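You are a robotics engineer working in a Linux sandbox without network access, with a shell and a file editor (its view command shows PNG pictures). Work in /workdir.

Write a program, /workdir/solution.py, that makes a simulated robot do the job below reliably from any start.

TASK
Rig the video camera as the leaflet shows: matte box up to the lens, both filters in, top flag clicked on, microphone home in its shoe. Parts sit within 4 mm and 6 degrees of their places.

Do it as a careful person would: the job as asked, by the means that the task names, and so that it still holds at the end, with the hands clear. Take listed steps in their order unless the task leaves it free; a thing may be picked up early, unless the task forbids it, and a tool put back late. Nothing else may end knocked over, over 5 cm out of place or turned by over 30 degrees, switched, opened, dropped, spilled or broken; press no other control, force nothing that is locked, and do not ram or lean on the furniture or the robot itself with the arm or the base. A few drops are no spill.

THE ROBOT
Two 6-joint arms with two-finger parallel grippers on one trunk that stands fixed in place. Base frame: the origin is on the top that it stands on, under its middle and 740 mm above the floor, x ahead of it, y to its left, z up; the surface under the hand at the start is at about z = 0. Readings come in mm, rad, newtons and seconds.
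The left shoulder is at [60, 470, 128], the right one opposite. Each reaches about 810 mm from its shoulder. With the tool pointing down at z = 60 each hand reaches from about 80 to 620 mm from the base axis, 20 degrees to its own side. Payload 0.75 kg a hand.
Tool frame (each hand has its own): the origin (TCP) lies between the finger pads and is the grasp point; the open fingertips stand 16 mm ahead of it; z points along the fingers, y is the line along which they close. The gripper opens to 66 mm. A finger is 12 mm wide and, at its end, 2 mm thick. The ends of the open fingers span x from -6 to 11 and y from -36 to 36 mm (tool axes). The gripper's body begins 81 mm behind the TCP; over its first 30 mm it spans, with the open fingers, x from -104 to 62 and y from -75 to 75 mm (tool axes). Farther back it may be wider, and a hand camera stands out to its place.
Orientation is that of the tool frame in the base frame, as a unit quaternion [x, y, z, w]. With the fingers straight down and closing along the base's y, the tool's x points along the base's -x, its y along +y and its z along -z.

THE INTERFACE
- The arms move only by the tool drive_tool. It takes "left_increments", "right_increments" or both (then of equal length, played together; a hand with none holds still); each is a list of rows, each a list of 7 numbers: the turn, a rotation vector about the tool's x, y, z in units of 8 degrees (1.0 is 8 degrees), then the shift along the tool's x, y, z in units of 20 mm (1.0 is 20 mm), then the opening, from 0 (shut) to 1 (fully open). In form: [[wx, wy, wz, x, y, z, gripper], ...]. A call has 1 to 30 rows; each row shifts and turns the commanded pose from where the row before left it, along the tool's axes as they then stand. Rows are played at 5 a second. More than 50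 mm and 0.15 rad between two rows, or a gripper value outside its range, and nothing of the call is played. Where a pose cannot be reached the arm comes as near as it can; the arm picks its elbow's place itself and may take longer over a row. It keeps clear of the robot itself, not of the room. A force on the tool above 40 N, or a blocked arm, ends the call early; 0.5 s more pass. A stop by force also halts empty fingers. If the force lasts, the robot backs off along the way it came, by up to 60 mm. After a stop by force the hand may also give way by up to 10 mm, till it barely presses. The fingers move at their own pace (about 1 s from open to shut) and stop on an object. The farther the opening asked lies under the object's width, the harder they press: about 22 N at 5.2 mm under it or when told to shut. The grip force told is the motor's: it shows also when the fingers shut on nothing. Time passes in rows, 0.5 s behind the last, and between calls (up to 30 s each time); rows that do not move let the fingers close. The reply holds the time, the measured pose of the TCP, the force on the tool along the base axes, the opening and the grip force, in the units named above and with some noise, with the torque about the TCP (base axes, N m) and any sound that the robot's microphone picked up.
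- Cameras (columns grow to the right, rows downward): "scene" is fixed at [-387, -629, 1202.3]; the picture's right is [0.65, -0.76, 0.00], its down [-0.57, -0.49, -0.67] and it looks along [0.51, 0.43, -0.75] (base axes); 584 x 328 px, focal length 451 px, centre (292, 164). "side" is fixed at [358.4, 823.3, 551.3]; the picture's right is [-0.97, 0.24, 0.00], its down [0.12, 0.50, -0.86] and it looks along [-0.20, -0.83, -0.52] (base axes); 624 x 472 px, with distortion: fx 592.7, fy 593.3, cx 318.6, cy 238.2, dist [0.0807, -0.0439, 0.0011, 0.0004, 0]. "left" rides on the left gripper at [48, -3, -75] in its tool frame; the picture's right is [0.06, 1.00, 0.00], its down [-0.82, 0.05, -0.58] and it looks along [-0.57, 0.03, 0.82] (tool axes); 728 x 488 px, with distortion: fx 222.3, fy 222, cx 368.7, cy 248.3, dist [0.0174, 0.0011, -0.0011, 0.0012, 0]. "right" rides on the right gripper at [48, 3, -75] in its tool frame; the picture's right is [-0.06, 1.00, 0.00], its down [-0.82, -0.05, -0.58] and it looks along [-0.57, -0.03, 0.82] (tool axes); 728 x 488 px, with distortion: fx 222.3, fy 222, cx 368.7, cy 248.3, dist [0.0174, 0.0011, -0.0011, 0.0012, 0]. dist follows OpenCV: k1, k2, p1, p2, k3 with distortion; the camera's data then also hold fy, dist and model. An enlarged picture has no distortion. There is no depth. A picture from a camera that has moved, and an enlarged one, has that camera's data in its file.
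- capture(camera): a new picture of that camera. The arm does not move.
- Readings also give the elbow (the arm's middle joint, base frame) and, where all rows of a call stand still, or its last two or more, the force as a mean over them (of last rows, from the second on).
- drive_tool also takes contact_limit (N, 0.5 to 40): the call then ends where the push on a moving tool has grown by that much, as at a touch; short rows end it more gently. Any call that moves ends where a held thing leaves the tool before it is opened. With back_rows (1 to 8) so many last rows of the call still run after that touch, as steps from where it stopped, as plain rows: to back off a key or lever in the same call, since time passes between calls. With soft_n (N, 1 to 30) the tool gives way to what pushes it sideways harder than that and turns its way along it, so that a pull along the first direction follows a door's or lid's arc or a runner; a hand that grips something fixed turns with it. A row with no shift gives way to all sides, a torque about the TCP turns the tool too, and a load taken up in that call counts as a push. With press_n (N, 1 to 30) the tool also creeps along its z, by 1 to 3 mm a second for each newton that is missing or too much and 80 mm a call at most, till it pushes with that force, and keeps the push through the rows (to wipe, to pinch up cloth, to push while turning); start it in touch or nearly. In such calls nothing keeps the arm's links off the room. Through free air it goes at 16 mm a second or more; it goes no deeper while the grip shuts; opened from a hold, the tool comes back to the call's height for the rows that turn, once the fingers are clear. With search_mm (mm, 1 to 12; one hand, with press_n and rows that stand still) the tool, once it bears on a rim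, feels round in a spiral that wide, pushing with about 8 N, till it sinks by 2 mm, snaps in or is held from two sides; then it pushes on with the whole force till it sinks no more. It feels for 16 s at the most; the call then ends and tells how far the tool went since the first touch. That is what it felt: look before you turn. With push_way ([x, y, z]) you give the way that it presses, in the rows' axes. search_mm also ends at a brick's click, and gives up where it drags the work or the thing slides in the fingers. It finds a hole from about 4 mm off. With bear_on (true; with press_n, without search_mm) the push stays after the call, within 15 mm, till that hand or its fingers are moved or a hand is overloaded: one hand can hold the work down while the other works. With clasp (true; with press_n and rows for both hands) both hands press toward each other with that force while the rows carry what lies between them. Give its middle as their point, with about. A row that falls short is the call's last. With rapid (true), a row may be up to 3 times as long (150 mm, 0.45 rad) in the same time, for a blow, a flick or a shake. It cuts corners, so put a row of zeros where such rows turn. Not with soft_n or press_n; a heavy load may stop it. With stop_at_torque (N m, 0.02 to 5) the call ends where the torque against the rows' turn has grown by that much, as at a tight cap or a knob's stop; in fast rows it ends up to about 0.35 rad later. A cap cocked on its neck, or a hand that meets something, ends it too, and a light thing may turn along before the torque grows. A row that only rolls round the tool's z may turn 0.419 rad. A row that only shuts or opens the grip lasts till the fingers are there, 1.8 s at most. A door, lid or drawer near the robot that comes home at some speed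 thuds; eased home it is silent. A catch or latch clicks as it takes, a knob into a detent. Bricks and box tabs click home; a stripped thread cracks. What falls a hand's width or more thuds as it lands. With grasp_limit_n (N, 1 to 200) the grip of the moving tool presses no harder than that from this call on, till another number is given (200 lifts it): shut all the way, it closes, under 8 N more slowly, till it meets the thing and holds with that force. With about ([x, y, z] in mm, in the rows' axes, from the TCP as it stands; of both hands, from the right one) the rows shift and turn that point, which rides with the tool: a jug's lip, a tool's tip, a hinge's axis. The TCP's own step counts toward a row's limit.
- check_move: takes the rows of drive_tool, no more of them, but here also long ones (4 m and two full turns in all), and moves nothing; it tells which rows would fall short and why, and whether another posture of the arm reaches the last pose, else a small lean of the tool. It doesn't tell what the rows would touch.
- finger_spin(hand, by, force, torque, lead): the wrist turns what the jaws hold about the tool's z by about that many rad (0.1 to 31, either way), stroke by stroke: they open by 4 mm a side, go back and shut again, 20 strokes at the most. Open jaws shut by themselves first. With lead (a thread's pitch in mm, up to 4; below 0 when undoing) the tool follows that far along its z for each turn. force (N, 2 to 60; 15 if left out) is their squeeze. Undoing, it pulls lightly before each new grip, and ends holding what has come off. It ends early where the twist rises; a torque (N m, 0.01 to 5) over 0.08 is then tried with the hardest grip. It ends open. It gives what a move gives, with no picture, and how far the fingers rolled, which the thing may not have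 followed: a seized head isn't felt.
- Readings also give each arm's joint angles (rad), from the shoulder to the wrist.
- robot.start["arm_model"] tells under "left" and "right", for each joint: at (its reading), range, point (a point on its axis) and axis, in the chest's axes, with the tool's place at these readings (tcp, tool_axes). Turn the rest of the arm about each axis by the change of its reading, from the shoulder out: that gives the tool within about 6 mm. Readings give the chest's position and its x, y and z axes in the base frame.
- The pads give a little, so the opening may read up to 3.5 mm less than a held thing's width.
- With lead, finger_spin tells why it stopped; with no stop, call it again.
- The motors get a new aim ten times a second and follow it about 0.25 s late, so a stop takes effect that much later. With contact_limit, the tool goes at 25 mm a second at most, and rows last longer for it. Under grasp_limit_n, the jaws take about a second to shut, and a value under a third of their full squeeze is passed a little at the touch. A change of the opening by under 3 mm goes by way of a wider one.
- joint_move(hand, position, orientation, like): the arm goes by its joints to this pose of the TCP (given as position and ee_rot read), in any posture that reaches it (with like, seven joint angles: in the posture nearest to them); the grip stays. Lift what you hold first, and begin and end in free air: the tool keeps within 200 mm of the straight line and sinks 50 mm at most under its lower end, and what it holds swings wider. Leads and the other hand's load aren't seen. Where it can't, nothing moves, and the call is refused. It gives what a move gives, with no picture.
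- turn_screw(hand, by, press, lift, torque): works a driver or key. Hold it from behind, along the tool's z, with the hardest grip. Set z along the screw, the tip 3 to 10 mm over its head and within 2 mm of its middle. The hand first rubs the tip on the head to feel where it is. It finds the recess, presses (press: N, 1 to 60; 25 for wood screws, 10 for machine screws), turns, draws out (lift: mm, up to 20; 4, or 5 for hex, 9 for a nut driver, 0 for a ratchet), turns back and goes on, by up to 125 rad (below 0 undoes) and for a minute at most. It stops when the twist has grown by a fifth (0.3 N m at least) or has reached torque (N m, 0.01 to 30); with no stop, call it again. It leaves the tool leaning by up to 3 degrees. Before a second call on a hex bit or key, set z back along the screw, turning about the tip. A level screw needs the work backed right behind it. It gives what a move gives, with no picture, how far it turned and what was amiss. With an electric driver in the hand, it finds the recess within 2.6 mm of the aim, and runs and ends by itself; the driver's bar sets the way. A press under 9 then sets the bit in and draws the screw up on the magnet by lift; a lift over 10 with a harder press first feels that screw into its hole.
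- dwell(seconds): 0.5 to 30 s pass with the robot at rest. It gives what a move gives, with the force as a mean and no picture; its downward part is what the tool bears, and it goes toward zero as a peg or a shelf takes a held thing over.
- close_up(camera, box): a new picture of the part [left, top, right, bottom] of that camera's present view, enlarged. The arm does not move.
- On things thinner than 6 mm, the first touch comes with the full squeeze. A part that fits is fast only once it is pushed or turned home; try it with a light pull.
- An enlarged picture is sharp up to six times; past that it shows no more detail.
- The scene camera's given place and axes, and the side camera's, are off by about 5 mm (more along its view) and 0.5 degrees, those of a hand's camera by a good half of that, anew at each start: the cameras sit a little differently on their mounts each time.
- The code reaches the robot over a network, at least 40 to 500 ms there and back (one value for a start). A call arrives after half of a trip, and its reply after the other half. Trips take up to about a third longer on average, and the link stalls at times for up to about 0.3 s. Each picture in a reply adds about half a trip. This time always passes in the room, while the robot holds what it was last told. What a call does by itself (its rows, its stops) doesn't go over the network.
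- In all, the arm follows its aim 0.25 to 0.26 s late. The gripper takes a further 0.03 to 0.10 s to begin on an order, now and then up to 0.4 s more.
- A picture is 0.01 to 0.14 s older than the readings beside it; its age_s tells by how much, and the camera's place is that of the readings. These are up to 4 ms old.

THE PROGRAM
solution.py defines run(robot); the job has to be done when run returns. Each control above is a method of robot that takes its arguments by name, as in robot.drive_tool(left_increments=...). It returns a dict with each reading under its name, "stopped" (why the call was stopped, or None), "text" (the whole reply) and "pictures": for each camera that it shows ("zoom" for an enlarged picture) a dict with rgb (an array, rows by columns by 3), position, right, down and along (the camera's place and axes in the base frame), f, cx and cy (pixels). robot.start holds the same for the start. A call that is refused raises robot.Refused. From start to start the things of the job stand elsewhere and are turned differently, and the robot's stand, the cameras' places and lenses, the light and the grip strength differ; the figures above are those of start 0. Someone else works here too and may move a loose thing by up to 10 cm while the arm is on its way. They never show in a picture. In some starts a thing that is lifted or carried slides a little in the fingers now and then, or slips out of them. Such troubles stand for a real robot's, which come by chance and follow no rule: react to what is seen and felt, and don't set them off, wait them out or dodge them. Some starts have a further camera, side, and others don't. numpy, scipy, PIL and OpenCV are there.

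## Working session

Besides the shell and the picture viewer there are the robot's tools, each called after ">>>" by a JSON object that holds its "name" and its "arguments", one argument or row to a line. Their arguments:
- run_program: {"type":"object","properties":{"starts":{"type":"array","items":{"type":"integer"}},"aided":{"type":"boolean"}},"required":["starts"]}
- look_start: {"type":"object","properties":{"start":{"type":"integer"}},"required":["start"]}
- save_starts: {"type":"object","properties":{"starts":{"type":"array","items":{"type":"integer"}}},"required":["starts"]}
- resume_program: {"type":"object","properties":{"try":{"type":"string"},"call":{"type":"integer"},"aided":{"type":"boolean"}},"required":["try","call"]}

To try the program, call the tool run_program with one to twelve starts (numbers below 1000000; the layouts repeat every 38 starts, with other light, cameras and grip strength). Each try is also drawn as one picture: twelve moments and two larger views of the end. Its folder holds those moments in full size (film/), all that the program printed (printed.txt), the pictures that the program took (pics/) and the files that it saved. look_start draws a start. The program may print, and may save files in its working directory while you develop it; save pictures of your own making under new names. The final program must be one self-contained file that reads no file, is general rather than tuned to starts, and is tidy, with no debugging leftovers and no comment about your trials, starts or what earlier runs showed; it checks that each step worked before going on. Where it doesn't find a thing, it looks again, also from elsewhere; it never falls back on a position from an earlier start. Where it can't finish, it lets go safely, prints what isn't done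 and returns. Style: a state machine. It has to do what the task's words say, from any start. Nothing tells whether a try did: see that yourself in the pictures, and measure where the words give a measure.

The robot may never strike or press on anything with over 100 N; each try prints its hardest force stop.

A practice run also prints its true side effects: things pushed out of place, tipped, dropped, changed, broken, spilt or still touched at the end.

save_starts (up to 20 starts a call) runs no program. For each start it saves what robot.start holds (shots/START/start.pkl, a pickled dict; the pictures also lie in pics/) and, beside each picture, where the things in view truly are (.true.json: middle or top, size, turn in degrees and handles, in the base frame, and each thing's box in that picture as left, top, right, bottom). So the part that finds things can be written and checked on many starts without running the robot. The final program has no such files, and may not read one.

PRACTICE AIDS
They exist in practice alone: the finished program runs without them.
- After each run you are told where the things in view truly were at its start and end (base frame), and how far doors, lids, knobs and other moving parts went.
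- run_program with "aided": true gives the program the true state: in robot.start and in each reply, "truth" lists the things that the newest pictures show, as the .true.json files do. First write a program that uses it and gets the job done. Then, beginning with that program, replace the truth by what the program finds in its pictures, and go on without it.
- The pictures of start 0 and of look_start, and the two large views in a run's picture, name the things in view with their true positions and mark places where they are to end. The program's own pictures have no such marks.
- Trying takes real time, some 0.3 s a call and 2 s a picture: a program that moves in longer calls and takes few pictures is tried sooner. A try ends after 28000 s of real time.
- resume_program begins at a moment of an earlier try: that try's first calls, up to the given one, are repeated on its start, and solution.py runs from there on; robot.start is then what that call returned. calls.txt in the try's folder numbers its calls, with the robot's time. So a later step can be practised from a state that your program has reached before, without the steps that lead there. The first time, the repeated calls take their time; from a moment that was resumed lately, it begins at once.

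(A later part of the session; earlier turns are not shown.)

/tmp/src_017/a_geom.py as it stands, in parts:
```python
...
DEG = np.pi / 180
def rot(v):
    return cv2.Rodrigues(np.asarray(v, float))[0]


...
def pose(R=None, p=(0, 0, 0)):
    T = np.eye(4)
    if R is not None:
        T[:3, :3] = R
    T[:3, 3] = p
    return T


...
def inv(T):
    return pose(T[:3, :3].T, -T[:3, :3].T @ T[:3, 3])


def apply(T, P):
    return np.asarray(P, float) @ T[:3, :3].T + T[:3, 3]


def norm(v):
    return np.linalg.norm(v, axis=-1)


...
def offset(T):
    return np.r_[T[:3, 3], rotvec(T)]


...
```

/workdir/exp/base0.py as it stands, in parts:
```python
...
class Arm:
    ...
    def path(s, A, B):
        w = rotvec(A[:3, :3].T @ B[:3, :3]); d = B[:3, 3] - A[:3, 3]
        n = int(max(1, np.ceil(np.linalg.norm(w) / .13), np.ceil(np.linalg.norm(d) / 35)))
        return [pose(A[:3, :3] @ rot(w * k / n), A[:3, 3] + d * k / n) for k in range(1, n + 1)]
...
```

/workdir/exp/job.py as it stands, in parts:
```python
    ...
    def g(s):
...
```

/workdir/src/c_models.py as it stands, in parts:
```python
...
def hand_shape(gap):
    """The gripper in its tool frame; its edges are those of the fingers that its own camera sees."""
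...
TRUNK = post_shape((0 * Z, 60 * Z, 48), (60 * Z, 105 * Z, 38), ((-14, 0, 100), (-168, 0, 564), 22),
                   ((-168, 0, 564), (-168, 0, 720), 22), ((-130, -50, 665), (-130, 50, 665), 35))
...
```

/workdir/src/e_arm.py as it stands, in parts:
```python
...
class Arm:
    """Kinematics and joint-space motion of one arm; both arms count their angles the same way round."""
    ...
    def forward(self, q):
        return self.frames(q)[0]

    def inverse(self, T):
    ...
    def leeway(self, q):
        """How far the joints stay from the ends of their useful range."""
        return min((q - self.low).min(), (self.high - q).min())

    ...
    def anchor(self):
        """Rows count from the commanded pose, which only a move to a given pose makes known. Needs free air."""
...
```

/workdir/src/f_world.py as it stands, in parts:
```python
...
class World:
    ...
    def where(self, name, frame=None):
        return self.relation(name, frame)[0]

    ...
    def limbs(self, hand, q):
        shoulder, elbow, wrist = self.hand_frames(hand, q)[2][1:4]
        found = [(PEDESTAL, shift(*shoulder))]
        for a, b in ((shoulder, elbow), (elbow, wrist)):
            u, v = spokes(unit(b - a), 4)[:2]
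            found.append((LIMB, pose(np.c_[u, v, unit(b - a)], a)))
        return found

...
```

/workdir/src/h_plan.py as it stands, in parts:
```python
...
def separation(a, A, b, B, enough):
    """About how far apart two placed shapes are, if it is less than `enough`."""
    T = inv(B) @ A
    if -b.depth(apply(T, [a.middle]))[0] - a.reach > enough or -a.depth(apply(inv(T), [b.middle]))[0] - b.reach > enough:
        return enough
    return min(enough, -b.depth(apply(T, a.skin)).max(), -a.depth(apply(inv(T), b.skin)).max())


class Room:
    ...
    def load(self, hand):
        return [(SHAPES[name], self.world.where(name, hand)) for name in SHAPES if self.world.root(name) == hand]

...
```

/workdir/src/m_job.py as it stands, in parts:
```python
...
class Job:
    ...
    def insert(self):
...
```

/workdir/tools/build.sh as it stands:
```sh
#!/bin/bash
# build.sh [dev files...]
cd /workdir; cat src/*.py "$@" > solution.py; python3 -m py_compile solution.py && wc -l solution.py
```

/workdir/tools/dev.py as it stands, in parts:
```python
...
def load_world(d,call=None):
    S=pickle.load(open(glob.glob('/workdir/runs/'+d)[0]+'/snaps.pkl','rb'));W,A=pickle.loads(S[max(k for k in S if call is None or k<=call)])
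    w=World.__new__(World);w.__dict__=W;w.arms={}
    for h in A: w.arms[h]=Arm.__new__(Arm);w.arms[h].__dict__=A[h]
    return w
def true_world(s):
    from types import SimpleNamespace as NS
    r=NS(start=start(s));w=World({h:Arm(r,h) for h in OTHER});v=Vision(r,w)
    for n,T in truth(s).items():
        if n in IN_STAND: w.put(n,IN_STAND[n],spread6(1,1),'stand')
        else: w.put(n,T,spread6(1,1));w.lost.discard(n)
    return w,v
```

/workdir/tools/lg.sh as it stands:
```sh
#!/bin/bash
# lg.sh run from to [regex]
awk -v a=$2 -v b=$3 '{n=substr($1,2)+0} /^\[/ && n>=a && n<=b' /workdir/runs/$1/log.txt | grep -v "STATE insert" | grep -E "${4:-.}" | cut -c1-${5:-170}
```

```bash
cd /workdir; tools/lg.sh 019_start24 0 999 '' 150 | grep -A60 -m1 "STATE approach flag"
```

```text
[248 539s] STATE approach flag
[251 552s]   fit right flag q0.77 n301 s3 (-1.6 -1.3 0.2 | 0.1 -0.1 0.2) 
[252 555s] REPLY None ["right hand out of reach, approached as far as the arm can: row 6 (row 6: the arm would meet the robot's body; short by 4.0 mm 
[253 555s]   fit right flag q0.82 n270 s1 (0.2 -0.5 -0.3 | -0.0 -0.3 0.1) 
[254 557s] REPLY None ["right hand out of reach, approached as far as the arm can: row 1 (row 1: the arm would meet the robot's body; short by 5.0 mm 
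[255 557s]   fit right flag q0.80 n269 s0 (0.0 -0.0 -0.2 | 0.0 -0.2 0.0) 
[256 559s] REPLY None ["right hand out of reach, approached as far as the arm can: row 1 (row 1: the arm would meet the robot's body; short by 5.0 mm 
[257 560s] REPLY None ["right hand out of reach, approached as far as the arm can: row 1 (row 1: the arm would meet the robot's body; short by 4.0 mm 
[258 561s] REPLY None ["right hand out of reach, approached as far as the arm can: row 1 (row 1: the arm would meet the robot's body; short by 4.0 mm 
[259 562s] REPLY None ["right hand out of reach, approached as far as the arm can: row 1 (row 1: the arm would meet the robot's body; short by 4.0 mm 
[260 563s] REPLY None ["right hand out of reach, approached as far as the arm can: row 1 (row 1: the arm would meet the robot's body; short by 4.0 mm 
[260 563s]  trim (4.6 0.2 -42.1 | -1.0 0.0 0.5) 5 (4.2 0.3 -41.7 | -0.9 -0.2 0.6)
[260 563s] STATE grasp flag
[261 566s] SETBACK the top flag is not held as it should be
[261 566s] STATE recover flag right gap 0.00 (4.2 0.5 -41.3 | -0.9 -0.3 0.6)
[265 572s] EXAM right flag [ 141. -321.    8.] 7 0.96,0.92,0.83:? 0.85,0.94,0.83:? 0.67,0.86,1.00:? 0.65,0.74,1.00:?
[265 572s] STATE survey flag
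[268 583s]   fit left rig q0.84 n342 s1 (0.3 2.0 1.2 | 0.2 -0.2 0.0) 
[269 583s]   fit left rig q0.77 n239 s1 (0.4 0.0 -0.2 | 0.2 -0.2 -0.0) 
[269 583s]   fit left stand q0.98 n178 s3 (-0.1 1.2 0.5 | 0.0 0.2 -0.6) 
[269 583s]   fit left flag q0.00 n15 s0 (0.0 -0.0 -0.0 | 0.0 0.0 0.0) 
[269 583s]   fit left mic q0.84 n66 s2 (-0.4 0.2 -0.5 | 0.1 -0.3 -0.0) 
[271 583s]   fit right flag q0.96 n161 s0 (1.0 0.4 -0.6 | 0.1 -0.0 -0.0) 
[271 583s] STATE choose flag
[271 583s] STATE approach flag
[273 592s]   fit right flag q0.81 n300 s1 (0.5 -0.9 -0.2 | -0.4 -0.4 0.1) 
[274 595s] REPLY None ["right hand out of reach, approached as far as the arm can: row 7 (row 7: the arm would meet the robot's body; short by 4.0 mm 
[275 595s]   fit right flag q0.82 n272 s0 (-0.0 -0.1 -0.1 | -0.1 -0.1 0.1) 
[276 597s] REPLY None ["right hand out of reach, approached as far as the arm can: row 1 (row 1: the arm would meet the robot's body; short by 5.0 mm 
[277 597s]   fit right flag q0.81 n270 s0 (0.0 -0.1 -0.0 | -0.0 -0.0 0.0) 
[278 599s] REPLY None ["right hand out of reach, approached as far as the arm can: row 1 (row 1: the arm would meet the robot's body; short by 4.0 mm 
[279 600s] REPLY None ["right hand out of reach, approached as far as the arm can: row 1 (row 1: the arm would meet the robot's body; short by 4.0 mm 
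[280 601s] REPLY None ["right hand out of reach, approached as far as the arm can: row 1 (row 1: the arm would meet the robot's body; short by 4.0 mm 
[281 602s] REPLY None ["right hand out of reach, approached as far as the arm can: row 1 (row 1: the arm would meet the robot's body; short by 4.0 mm 
[282 603s] REPLY None ["right hand out of reach, approached as far as the arm can: row 1 (row 1: the arm would meet the robot's body; short by 4.0 mm 
[282 603s]  trim (6.4 1.0 -42.8 | -1.0 -0.0 0.8) 5 (6.0 1.6 -42.4 | -0.8 -0.3 0.8)
[282 603s] STATE grasp flag
[283 606s] SETBACK the top flag is not held as it should be
[283 606s] STATE recover flag right gap 0.00 (7.0 1.7 -42.0 | -0.8 0.2 0.9)
[287 611s] EXAM right flag [ 141. -320.    6.] 7 0.96,0.93,0.83:? 0.85,0.94,0.82:? 0.69,0.77,1.00:? 0.53,0.86,0.86:?
[287 611s] STATE survey flag
[290 623s]   fit left rig q0.83 n342 s0 (-0.1 0.3 0.2 | -0.1 -0.2 0.0) 
[291 623s]   fit left rig q0.77 n239 s1 (0.4 0.0 -0.3 | 0.3 -0.2 -0.0) 
[291 623s]   fit left stand q0.98 n178 s1 (-0.0 0.7 -0.0 | -0.1 0.1 -0.4) 
[291 623s]   fit left flag q0.00 n15 s0 (-0.0 -0.0 -0.0 | 0.0 0.0 0.0) 
[291 623s]   fit left mic q0.85 n66 s1 (-0.3 0.1 -0.4 | 0.1 -0.2 -0.0) 
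[293 623s]   fit right flag q0.96 n160 s1 (0.9 0.2 -0.9 | 0.1 -0.2 0.0) 
[293 623s] STATE choose flag
[293 623s] STATE approach flag
[295 632s]   fit right flag q0.80 n294 s2 (-0.0 -0.9 -0.5 | -0.3 -0.5 0.1) 
[296 634s] REPLY None ["right hand out of reach, approached as far as the arm can: row 5 (row 5: the arm would meet the robot's body; short by 3.0 mm 
[297 634s]   fit right flag q0.81 n269 s0 (0.4 -0.2 -0.2 | -0.1 -0.1 0.1) 
[298 636s] REPLY None ["right hand out of reach, approached as far as the arm can: row 1 (row 1: the arm would meet the robot's body; short by 4.0 mm 
[299 636s]   fit right flag q0.81 n268 s0 (0.1 0.0 -0.1 | -0.0 -0.1 0.0) 
[300 638s] REPLY None ["right hand out of reach, approached as far as the arm can: row 1 (row 1: the arm would meet the robot's body; short by 5.0 mm 
[301 639s] REPLY None ["right hand out of reach, approached as far as the arm can: row 1 (row 1: the arm would meet the robot's body; short by 4.0 mm 
[302 640s] REPLY None ["right hand out of reach, approached as far as the arm can: row 1 (row 1: the arm would meet the robot's body; short by 4.0 mm 
[303 641s] REPLY None ["right hand out of reach, approached as far as the arm can: row 1 (row 1: the arm would meet the robot's body; short by 4.0 mm 
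[304 642s] REPLY None ["right hand out of reach, approached as far as the arm can: row 1 (row 1: the arm would meet the robot's body; short by 4.0 mm 
[304 642s]  trim (5.8 1.3 -42.3 | -0.8 0.3 0.6) 5 (5.4 1.6 -41.9 | -0.8 -0.0 0.7)
[304 642s] STATE grasp flag
```

```bash
cd /workdir; grep -h -o "REPLY.*" runs/01[5-9]*/log.txt | sed 's/[0-9.]\+/N/g' | sort | uniq -c | cut -c1-400; grep -l "robot's body" runs/*/log.txt;  cat > /tmp/t.py <<'E'
import sys;sys.path.insert(0,'tools')
from rec import *
w=load_world('019_start24',260);a=w.arms['right'];print(a.q,a.reading,w.where('right'),sep='\n')
T=a.reading
for i,(sh,B) in enumerate(w.limbs('right',a.q)): print(i,separation(hand_shape(58),T,sh,B,200),separation(hand_shape(58),w.where('right'),sh,B,200))
print(apply(inv(T),a.shoulder))
E
python3 /tmp/t.py; ls runs/019_start24/film
```

```text
     63 REPLY None ["right hand out of reach, approached as far as the arm can: row N (row N: the arm would meet the robot's body; short by N mm and N rad)"]
     22 REPLY None ['heard: snap']
      1 REPLY None ['right hand out of reach, approached as far as the arm can: row N (row N: joint N at its end (N is at the shoulder); short by N mm and N rad)']
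      1 REPLY None ['right hand out of reach, approached as far as the arm can: row N (row N: joint N, N at its end (N is at the shoulder); short by N mm and N rad)']
      3 REPLY stopped in row N (left hand): the held thing left the tool; the commanded pose is now the measured one ['stopped in row N (left hand): the held thing left the tool; the commanded pose is now the measured one']
      7 REPLY stopped in row N (right hand): the held thing left the tool; the commanded pose is now the measured one ['stopped in row N (right hand): the held thing left the tool; the commanded pose is now the measured one']
runs/019_start24/log.txt
[ 1.29 -0.51  2.67 -0.27  0.98 -1.57]
[[   0.97   -0.13    0.22  146.7 ]
 [  -0.13   -0.99   -0.04 -329.  ]
 [   0.22    0.01   -0.98   57.5 ]
 [   0.      0.      0.      1.  ]]
[[   0.96    0.01    0.27  151.12]
 [   0.01   -1.     -0.01 -317.64]
 [   0.27    0.01   -0.96   58.74]
 [   0.      0.      0.      1.  ]]
0 13.876460050153923 25.986022678197088
1 24.8205232983521 23.967843332413025
2 -44.37090991883673 -45.976603867226196
[-50.14 152.1  -81.97]
00_0s.png
01_32s.png
02_65s.png
03_111s.png
04_150s.png
05_215s.png
06_269s.png
07_384s.png
08_481s.png
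09_671s.png
10_790s.png
11_904s.png
```

View /workdir/runs/019_start24/film.png

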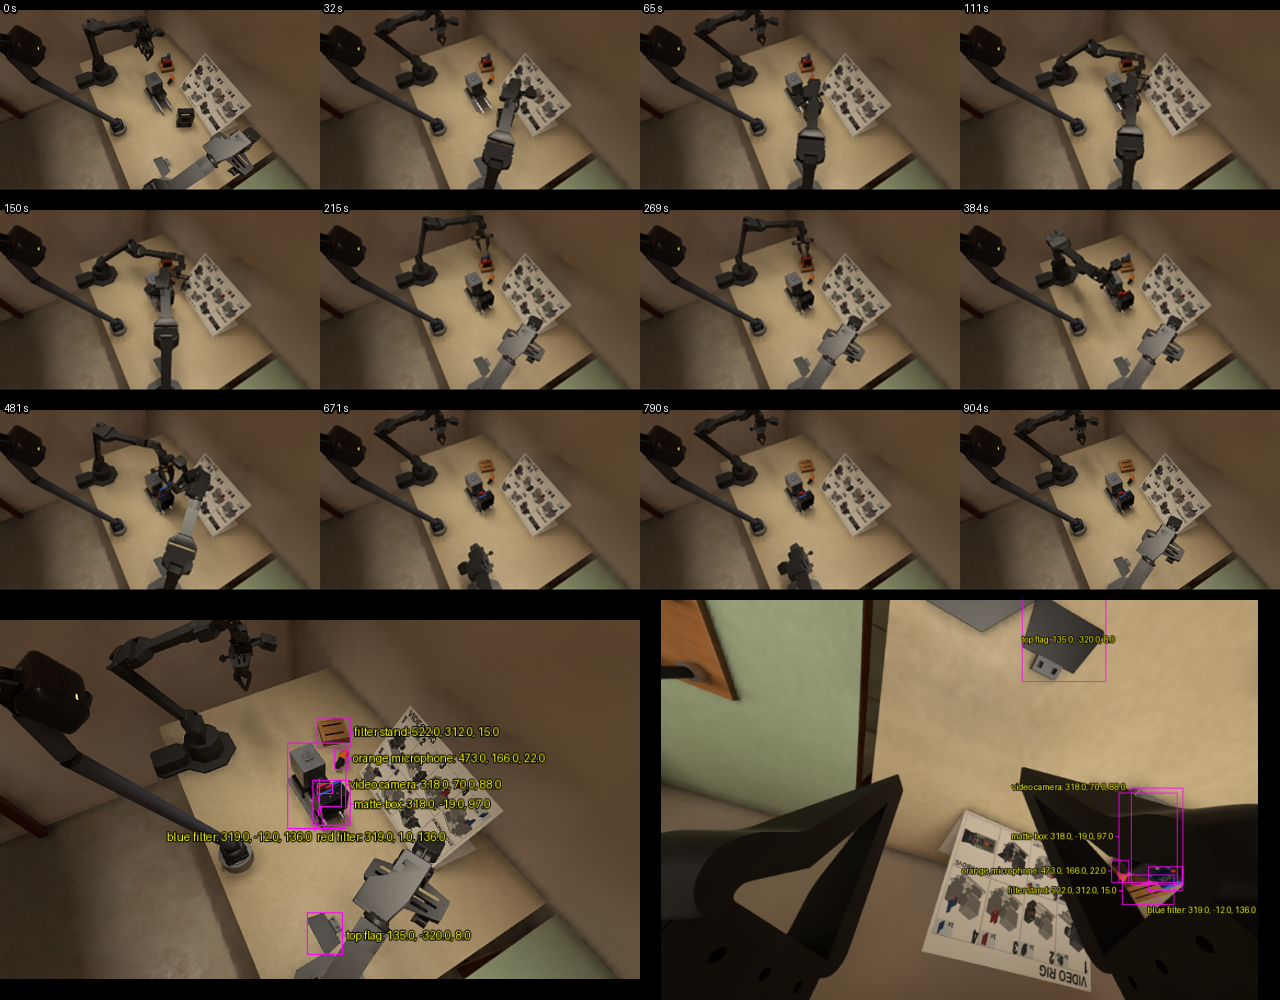

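```bash
cd /workdir; cat > exp/guard.py <<'E'


import pickle,re
def run(robot):
    rnd=np.random.default_rng(1);out=[]
    for hand in ('right','left'):
        a=Arm(robot,hand);a.anchor()
        n=0
        while n<(450 if hand=='right' else 150):
            b=rnd.uniform(-0.8,2.0)*(1 if hand=='right' else -1);r=rnd.uniform(110,230);z=rnd.choice([15,25,60,110,160,250])
            R=rot(np.r_[rnd.normal(0,0.4,2),0])@rot(rnd.uniform(-np.pi,np.pi)*Z)@rot(np.pi*Y)
            d=np.array([np.cos(b),np.sin(b),0]);p=a.shoulder*[1,1,0]+r*d+z*Z
            qs=[a.inverse(pose(R,p+d*k)) for k in np.arange(160,-1,-8)]
            qs=list(itertools.takewhile(lambda q:a.leeway(q)>-0.05,qs))
            if len(qs)<8: continue
            n+=1
            qs=[a.q+(qs[0]-a.q)*k/8 for k in range(1,8)]+qs
            A=a.aim;rows=[]
            for q in qs:
                T=a.forward(q);s=offset(inv(A)@T);A=T;rows.append(np.r_[s[3:]/(8*DEG),s[:3]/20,rnd.choice([1.0])].tolist())
            try: rep=robot.check_move(**{hand+'_increments':rows})
            except robot.Refused as e: print(e);continue
            if n<4 and hand=='right': print({k:v for k,v in rep.items()})
            out.append((hand,np.array(qs),rep['text']))
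    pickle.dump(out,open('guard.pkl','wb'))
E
tools/build.sh exp/guard.py
```

```text
2054 solution.py
```

>>> {"name": "run_program", "arguments": {
  "starts": [24],
  "aided": true
}}

```text
start 24: the program ran to its end; ended at 238 s after 602 calls; force stops 0; side effects: none; picture: runs/020_start24/film.png
truly, at the start (base frame, mm): matte box middle [371.0, -160.0, 75.0], turned 62.0 degrees; red filter middle [515.0, 289.0, 61.0], turned -105.0 degrees; blue filter middle [527.0, 336.0, 61.0], turned -105.0 degrees; orange microphone middle [473.0, 166.0, 22.0], turned 35.0 degrees; top flag middle [135.0, -320.0, 8.0], turned -179.0 degrees; video camera middle [318.0, 70.0, 88.0], turned -90.0 degrees; filter stand middle [521.0, 312.0, 15.0], turned -105.0 degrees
truly, at the end (base frame, mm): matte box middle [371.0, -160.0, 75.0], turned 62.0 degrees; red filter middle [515.0, 289.0, 61.0], turned -105.0 degrees; blue filter middle [527.0, 336.0, 61.0], turned -105.0 degrees; orange microphone middle [473.0, 166.0, 22.0], turned 35.0 degrees; top flag middle [135.0, -320.0, 8.0], turned -179.0 degrees; video camera middle [318.0, 70.0, 88.0], turned -90.0 degrees; filter stand middle [521.0, 312.0, 15.0], turned -105.0 degrees
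 body; short by 3.0 mm and 0.0 rad; no clear posture reaches the last pose from here; it does with the tool turned by [-0.262, 0.0, 0.035] rad about the base axes)", 'right hand would fall short': "row 26, 27, 28 (row 26: the arm would meet the robot's body; short by 3.0 mm and 0.0 rad; no clear posture reaches the last pose from here; it does with the tool turned by [-0.262, 0.0, 0.035] rad about the base axes)", 'truth': [{'name': 'matte box', 'centre': [371.0, -160.0, 75.0], 'size': [56.0, 92.0, 150.0], 'yaw': 62.0, 'tilt': 0, 'foot_top_z': [0.0, 150.0]}, {'name': 'red filter', 'centre': [515.0, 289.0, 61.0], 'size': [8.0, 74.0, 106.0], 'yaw': -105.0, 'tilt': 0, 'foot_top_z': [8.0, 114.0]}, {'name': 'blue filter', 'centre': [527.0, 336.0, 61.0], 'size': [8.0, 74.0, 106.0], 'yaw': -105.0, 'tilt': 0, 'foot_top_z': [8.0, 114.0]}, {'name': 'orange microphone', 'centre': [473.0, 166.0, 22.0], 'size': [82.0, 28.0, 44.0], 'yaw': 35.0, 'tilt': 0, 'foot_top_z': [0.0, 44.0]}, {'name': 'top flag', 'centre': [135.0, -320.0, 8.0], 'size': [71.0, 109.0, 16.0], 'yaw': -179.0, 'tilt': 0, 'foot_top_z': [0.0, 16.0]}, {'name': 'video camera', 'centre': [318.0, 70.0, 88.0], 'size': [250.0, 110.0, 175.0], 'yaw': -90.0, 'tilt': 0, 'foot_top_z': [0.0, 175.0]}, {'name': 'filter stand', 'centre': [521.0, 312.0, 15.0], 'size': [110.0, 104.0, 30.0], 'yaw': -105.0, 'tilt': 0, 'foot_top_z': [0.0, 30.0]}], 'pictures': {}}
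{'stopped': None, 'text': 'every row is in reach', 'every row is in reach': '', 'truth': [{'name': 'matte box', 'centre': [371.0, -160.0, 75.0], 'size': [56.0, 92.0, 150.0], 'yaw': 62.0, 'tilt': 0, 'foot_top_z': [0.0, 150.0]}, {'name': 'red filter', 'centre': [515.0, 289.0, 61.0], 'size': [8.0, 74.0, 106.0], 'yaw': -105.0, 'tilt': 0, 'foot_top_z': [8.0, 114.0]}, {'name': 'blue filter', 'centre': [527.0, 336.0, 61.0], 'size': [8.0, 74.0, 106.0], 'yaw': -105.0, 'tilt': 0, 'foot_top_z': [8.0, 114.0]}, {'name': 'orange microphone', 'centre': [473.0, 166.0, 22.0], 'size': [82.0, 28.0, 44.0], 'yaw': 35.0, 'tilt': 0, 'foot_top_z': [0.0, 44.0]}, {'name': 'top flag', 'centre': [135.0, -320.0, 8.0], 'size': [71.0, 109.0, 16.0], 'yaw': -179.0, 'tilt': 0, 'foot_top_z': [0.0, 16.0]}, {'name': 'video camera', 'centre': [318.0, 70.0, 88.0], 'size': [250.0, 110.0, 175.0], 'yaw': -90.0, 'tilt': 0, 'foot_top_z': [0.0, 175.0]}, {'name': 'filter stand', 'centre': [521.0, 312.0, 15.0], 'size': [110.0, 104.0, 30.0], 'yaw': -105.0, 'tilt': 0, 'foot_top_z': [0.0, 30.0]}], 'pictures': {}}
```

```bash
cd /workdir; cat > /tmp/t.py <<'E'
import sys,re;sys.path.insert(0,'tools')
from rec import *
w,_=true_world(24)
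G=pickle.load(open('runs/020_start24/guard.pkl','rb'))
C=collections.Counter();D=[]
for hand,qs,text in G:
    m=re.search(r'\(row (\d+): ([^;]*);',text)
    why=re.sub(r'\d','N',m.group(2)) if m else 'ok';C[why]+=1
    k=int(m.group(1))-1 if m else len(qs)-1
    q=qs[k];a=w.arms[hand];T=a.forward(q);L=w.limbs(hand,q)
    if 'body' in why or why=='ok': D.append(('body' in why,k,separation(hand_shape(66),T,*L[0],200),separation(hand_shape(66),T,*L[1],200),separation(hand_shape(66),T,TRUNK,np.eye(4),200),*q,T[2,3],norm((T[:3,3]-a.shoulder)[:2])))
print(C);D=np.array(D);np.save('/tmp/D.npy',D)
B=D[D[:,0]==1];m=B[:,2:5].min(1);print(np.percentile(m,[0,10,50,75,90,97,100]));print(B[np.argsort(-m)][:25])
O=D[D[:,0]==0];print(np.percentile(O[:,2:5].min(1),[0,5,10,25,50]))
E
python3 /tmp/t.py
```

```text
Counter({'ok': 410, "the arm would meet the robot's body": 190})
[-25.51 -12.34  15.84  21.98  27.06  33.4   37.62]
[[  1.    22.    37.62  49.57 194.43  -0.97  -0.16   2.45   0.21   1.31   1.06  60.   154.18]
 [  1.    24.    37.28  48.31 200.     0.38  -0.18   2.46   0.08   1.32   2.18  60.   143.98]
 [  1.    27.    35.41  44.58 200.    -0.41   0.06   2.3   -0.22   1.8   -2.74 110.   129.8 ]
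 [  1.    27.    35.47  33.87 147.99   1.68  -0.28   2.54  -0.42   1.63   1.21 110.   114.26]
 [  1.    24.    33.78  46.01 200.     0.49  -0.06   2.42  -0.21   1.41   1.72  60.   144.46]
 [  1.    26.    33.5   49.67 171.47   1.14  -0.14   2.44  -0.04   1.36   1.61  60.   142.47]
 [  1.    26.    33.36  38.17 200.    -0.51  -0.24   2.5    0.12   1.28  -2.68  60.   141.95]
 [  1.    23.    32.4   52.25 200.    -0.41  -0.3    2.69  -0.04   0.65   1.71  15.   193.86]
 [  1.    22.    32.22  32.73 133.02   1.86  -0.31   2.52   0.04   1.21  -1.98  60.   150.88]
 [  1.    25.    34.13  31.56 157.67   2.01  -0.32   2.53  -0.13   1.19  -1.59  60.   153.15]
 [  1.    26.    29.93  51.37  78.72   1.69   0.28   2.3   -0.26   1.67   2.8   60.   137.38]
 [  1.    22.    28.53  49.99 200.    -0.95  -0.16   2.68   0.71   0.84   1.14  15.   196.41]
 [  1.    21.    28.43  49.97 200.    -0.34  -0.29   2.69   0.21   0.67   1.24  15.   192.76]
 [  1.    26.    28.3   32.33 200.     0.21  -0.28   2.61  -0.49   1.23   1.61  60.   153.58]
 [  1.    13.    27.98  37.22 200.    -0.5   -0.25   2.71   0.03   0.18  -2.95  25.   267.78]
 [  1.    13.    27.92  29.6  200.     1.02  -0.2    2.64  -0.69   0.68  -2.34  25.   234.74]
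 [  1.    26.    27.64  42.44 200.     0.62  -0.45   2.62   0.11   1.13   0.39  60.   143.49]
 [  1.    18.    27.46  50.85 169.51   0.8   -0.12   2.68   0.96   0.71   1.51  15.   234.72]
 [  1.    25.    27.38  34.48 195.19  -0.89  -0.31   2.58  -0.26   1.28   1.13  60.   128.01]
 [  1.    21.    27.02  46.43 200.    -0.23  -0.23   2.67  -0.48   0.99   0.8   25.   159.17]
 [  1.    19.    27.    55.77 137.76   2.28  -0.14   2.69  -0.81   0.94  -0.83  25.   197.54]
 [  1.    27.    26.85  42.1  200.    -0.16  -0.01   2.43   0.23   1.46   1.95  60.   131.15]
 [  1.    25.    26.73  60.17 200.    -0.06   0.16   2.6    0.85   1.21  -2.43  25.   192.76]
 [  1.    17.    26.56  50.1  200.     0.3    0.34   2.79  -1.47   1.24   2.89  25.   234.59]
 [  1.    25.    28.26  26.45 180.65   1.1   -0.37   2.56  -0.14   1.14  -0.94  60.   155.3 ]]
[-20.1   14.01  21.23  34.02  52.38]
```

```bash
cd /workdir; cat > /tmp/t.py <<'E'
import pickle,re
G=pickle.load(open('runs/020_start24/guard.pkl','rb'))
for h,qs,t in sorted(G,key=lambda g:-len(g[2].split('(')[0]))[:3]: print(len(qs),t)
n=0
for h,qs,t in G:
    if 'short' in t and not re.search(rf'\b{len(qs)} \(',t): n+=1; print(len(qs),t) if n<4 else 0
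print(n, sum(('last pose' in t)!=bool(re.search(rf'\b{len(qs)} \(',t)) for h,qs,t in G))
E
python3 /tmp/t.py
```

```text
28 left hand would fall short: row 6, 7, 8, 9, 10, 11, 12, 13, 14, 15, 16, 17, 18, 19, 20, 21, 22, 23, 24, 25, 26, 27, 28 (row 6: the arm would meet the robot's body; short by 21.0 mm and 0.157 rad; another posture of the arm reaches the last pose)
28 right hand would fall short: row 7, 8, 9, 10, 11, 12, 13, 14, 15, 16, 17, 18, 19, 20, 21, 22, 23, 24, 25, 26, 27, 28 (row 7: the arm would meet the robot's body; short by 72.0 mm and 0.244 rad; another posture of the arm reaches the last pose)
28 right hand would fall short: row 7, 8, 9, 10, 11, 12, 13, 14, 15, 16, 17, 18, 19, 20, 21, 22, 23, 24, 25, 26, 27, 28 (row 7: the arm would meet the robot's body; short by 35.0 mm and 0.14 rad; another posture of the arm reaches the last pose)
28 right hand would fall short: row 8, 9, 10, 11, 12, 13, 14, 15, 16, 17 (row 8: the arm would meet the robot's body; short by 19.0 mm and 0.035 rad; another posture of the arm reaches the last pose)
28 right hand would fall short: row 8, 9, 10 (row 8: the arm would meet the robot's body; short by 16.0 mm and 0.035 rad; another posture of the arm reaches the last pose)
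28 right hand would fall short: row 7, 8, 9, 10, 11, 12, 13, 14, 15, 16, 17, 18, 19, 20 (row 7: the arm would meet the robot's body; short by 8.0 mm and 0.035 rad; another posture of the arm reaches the last pose)
9 9
```

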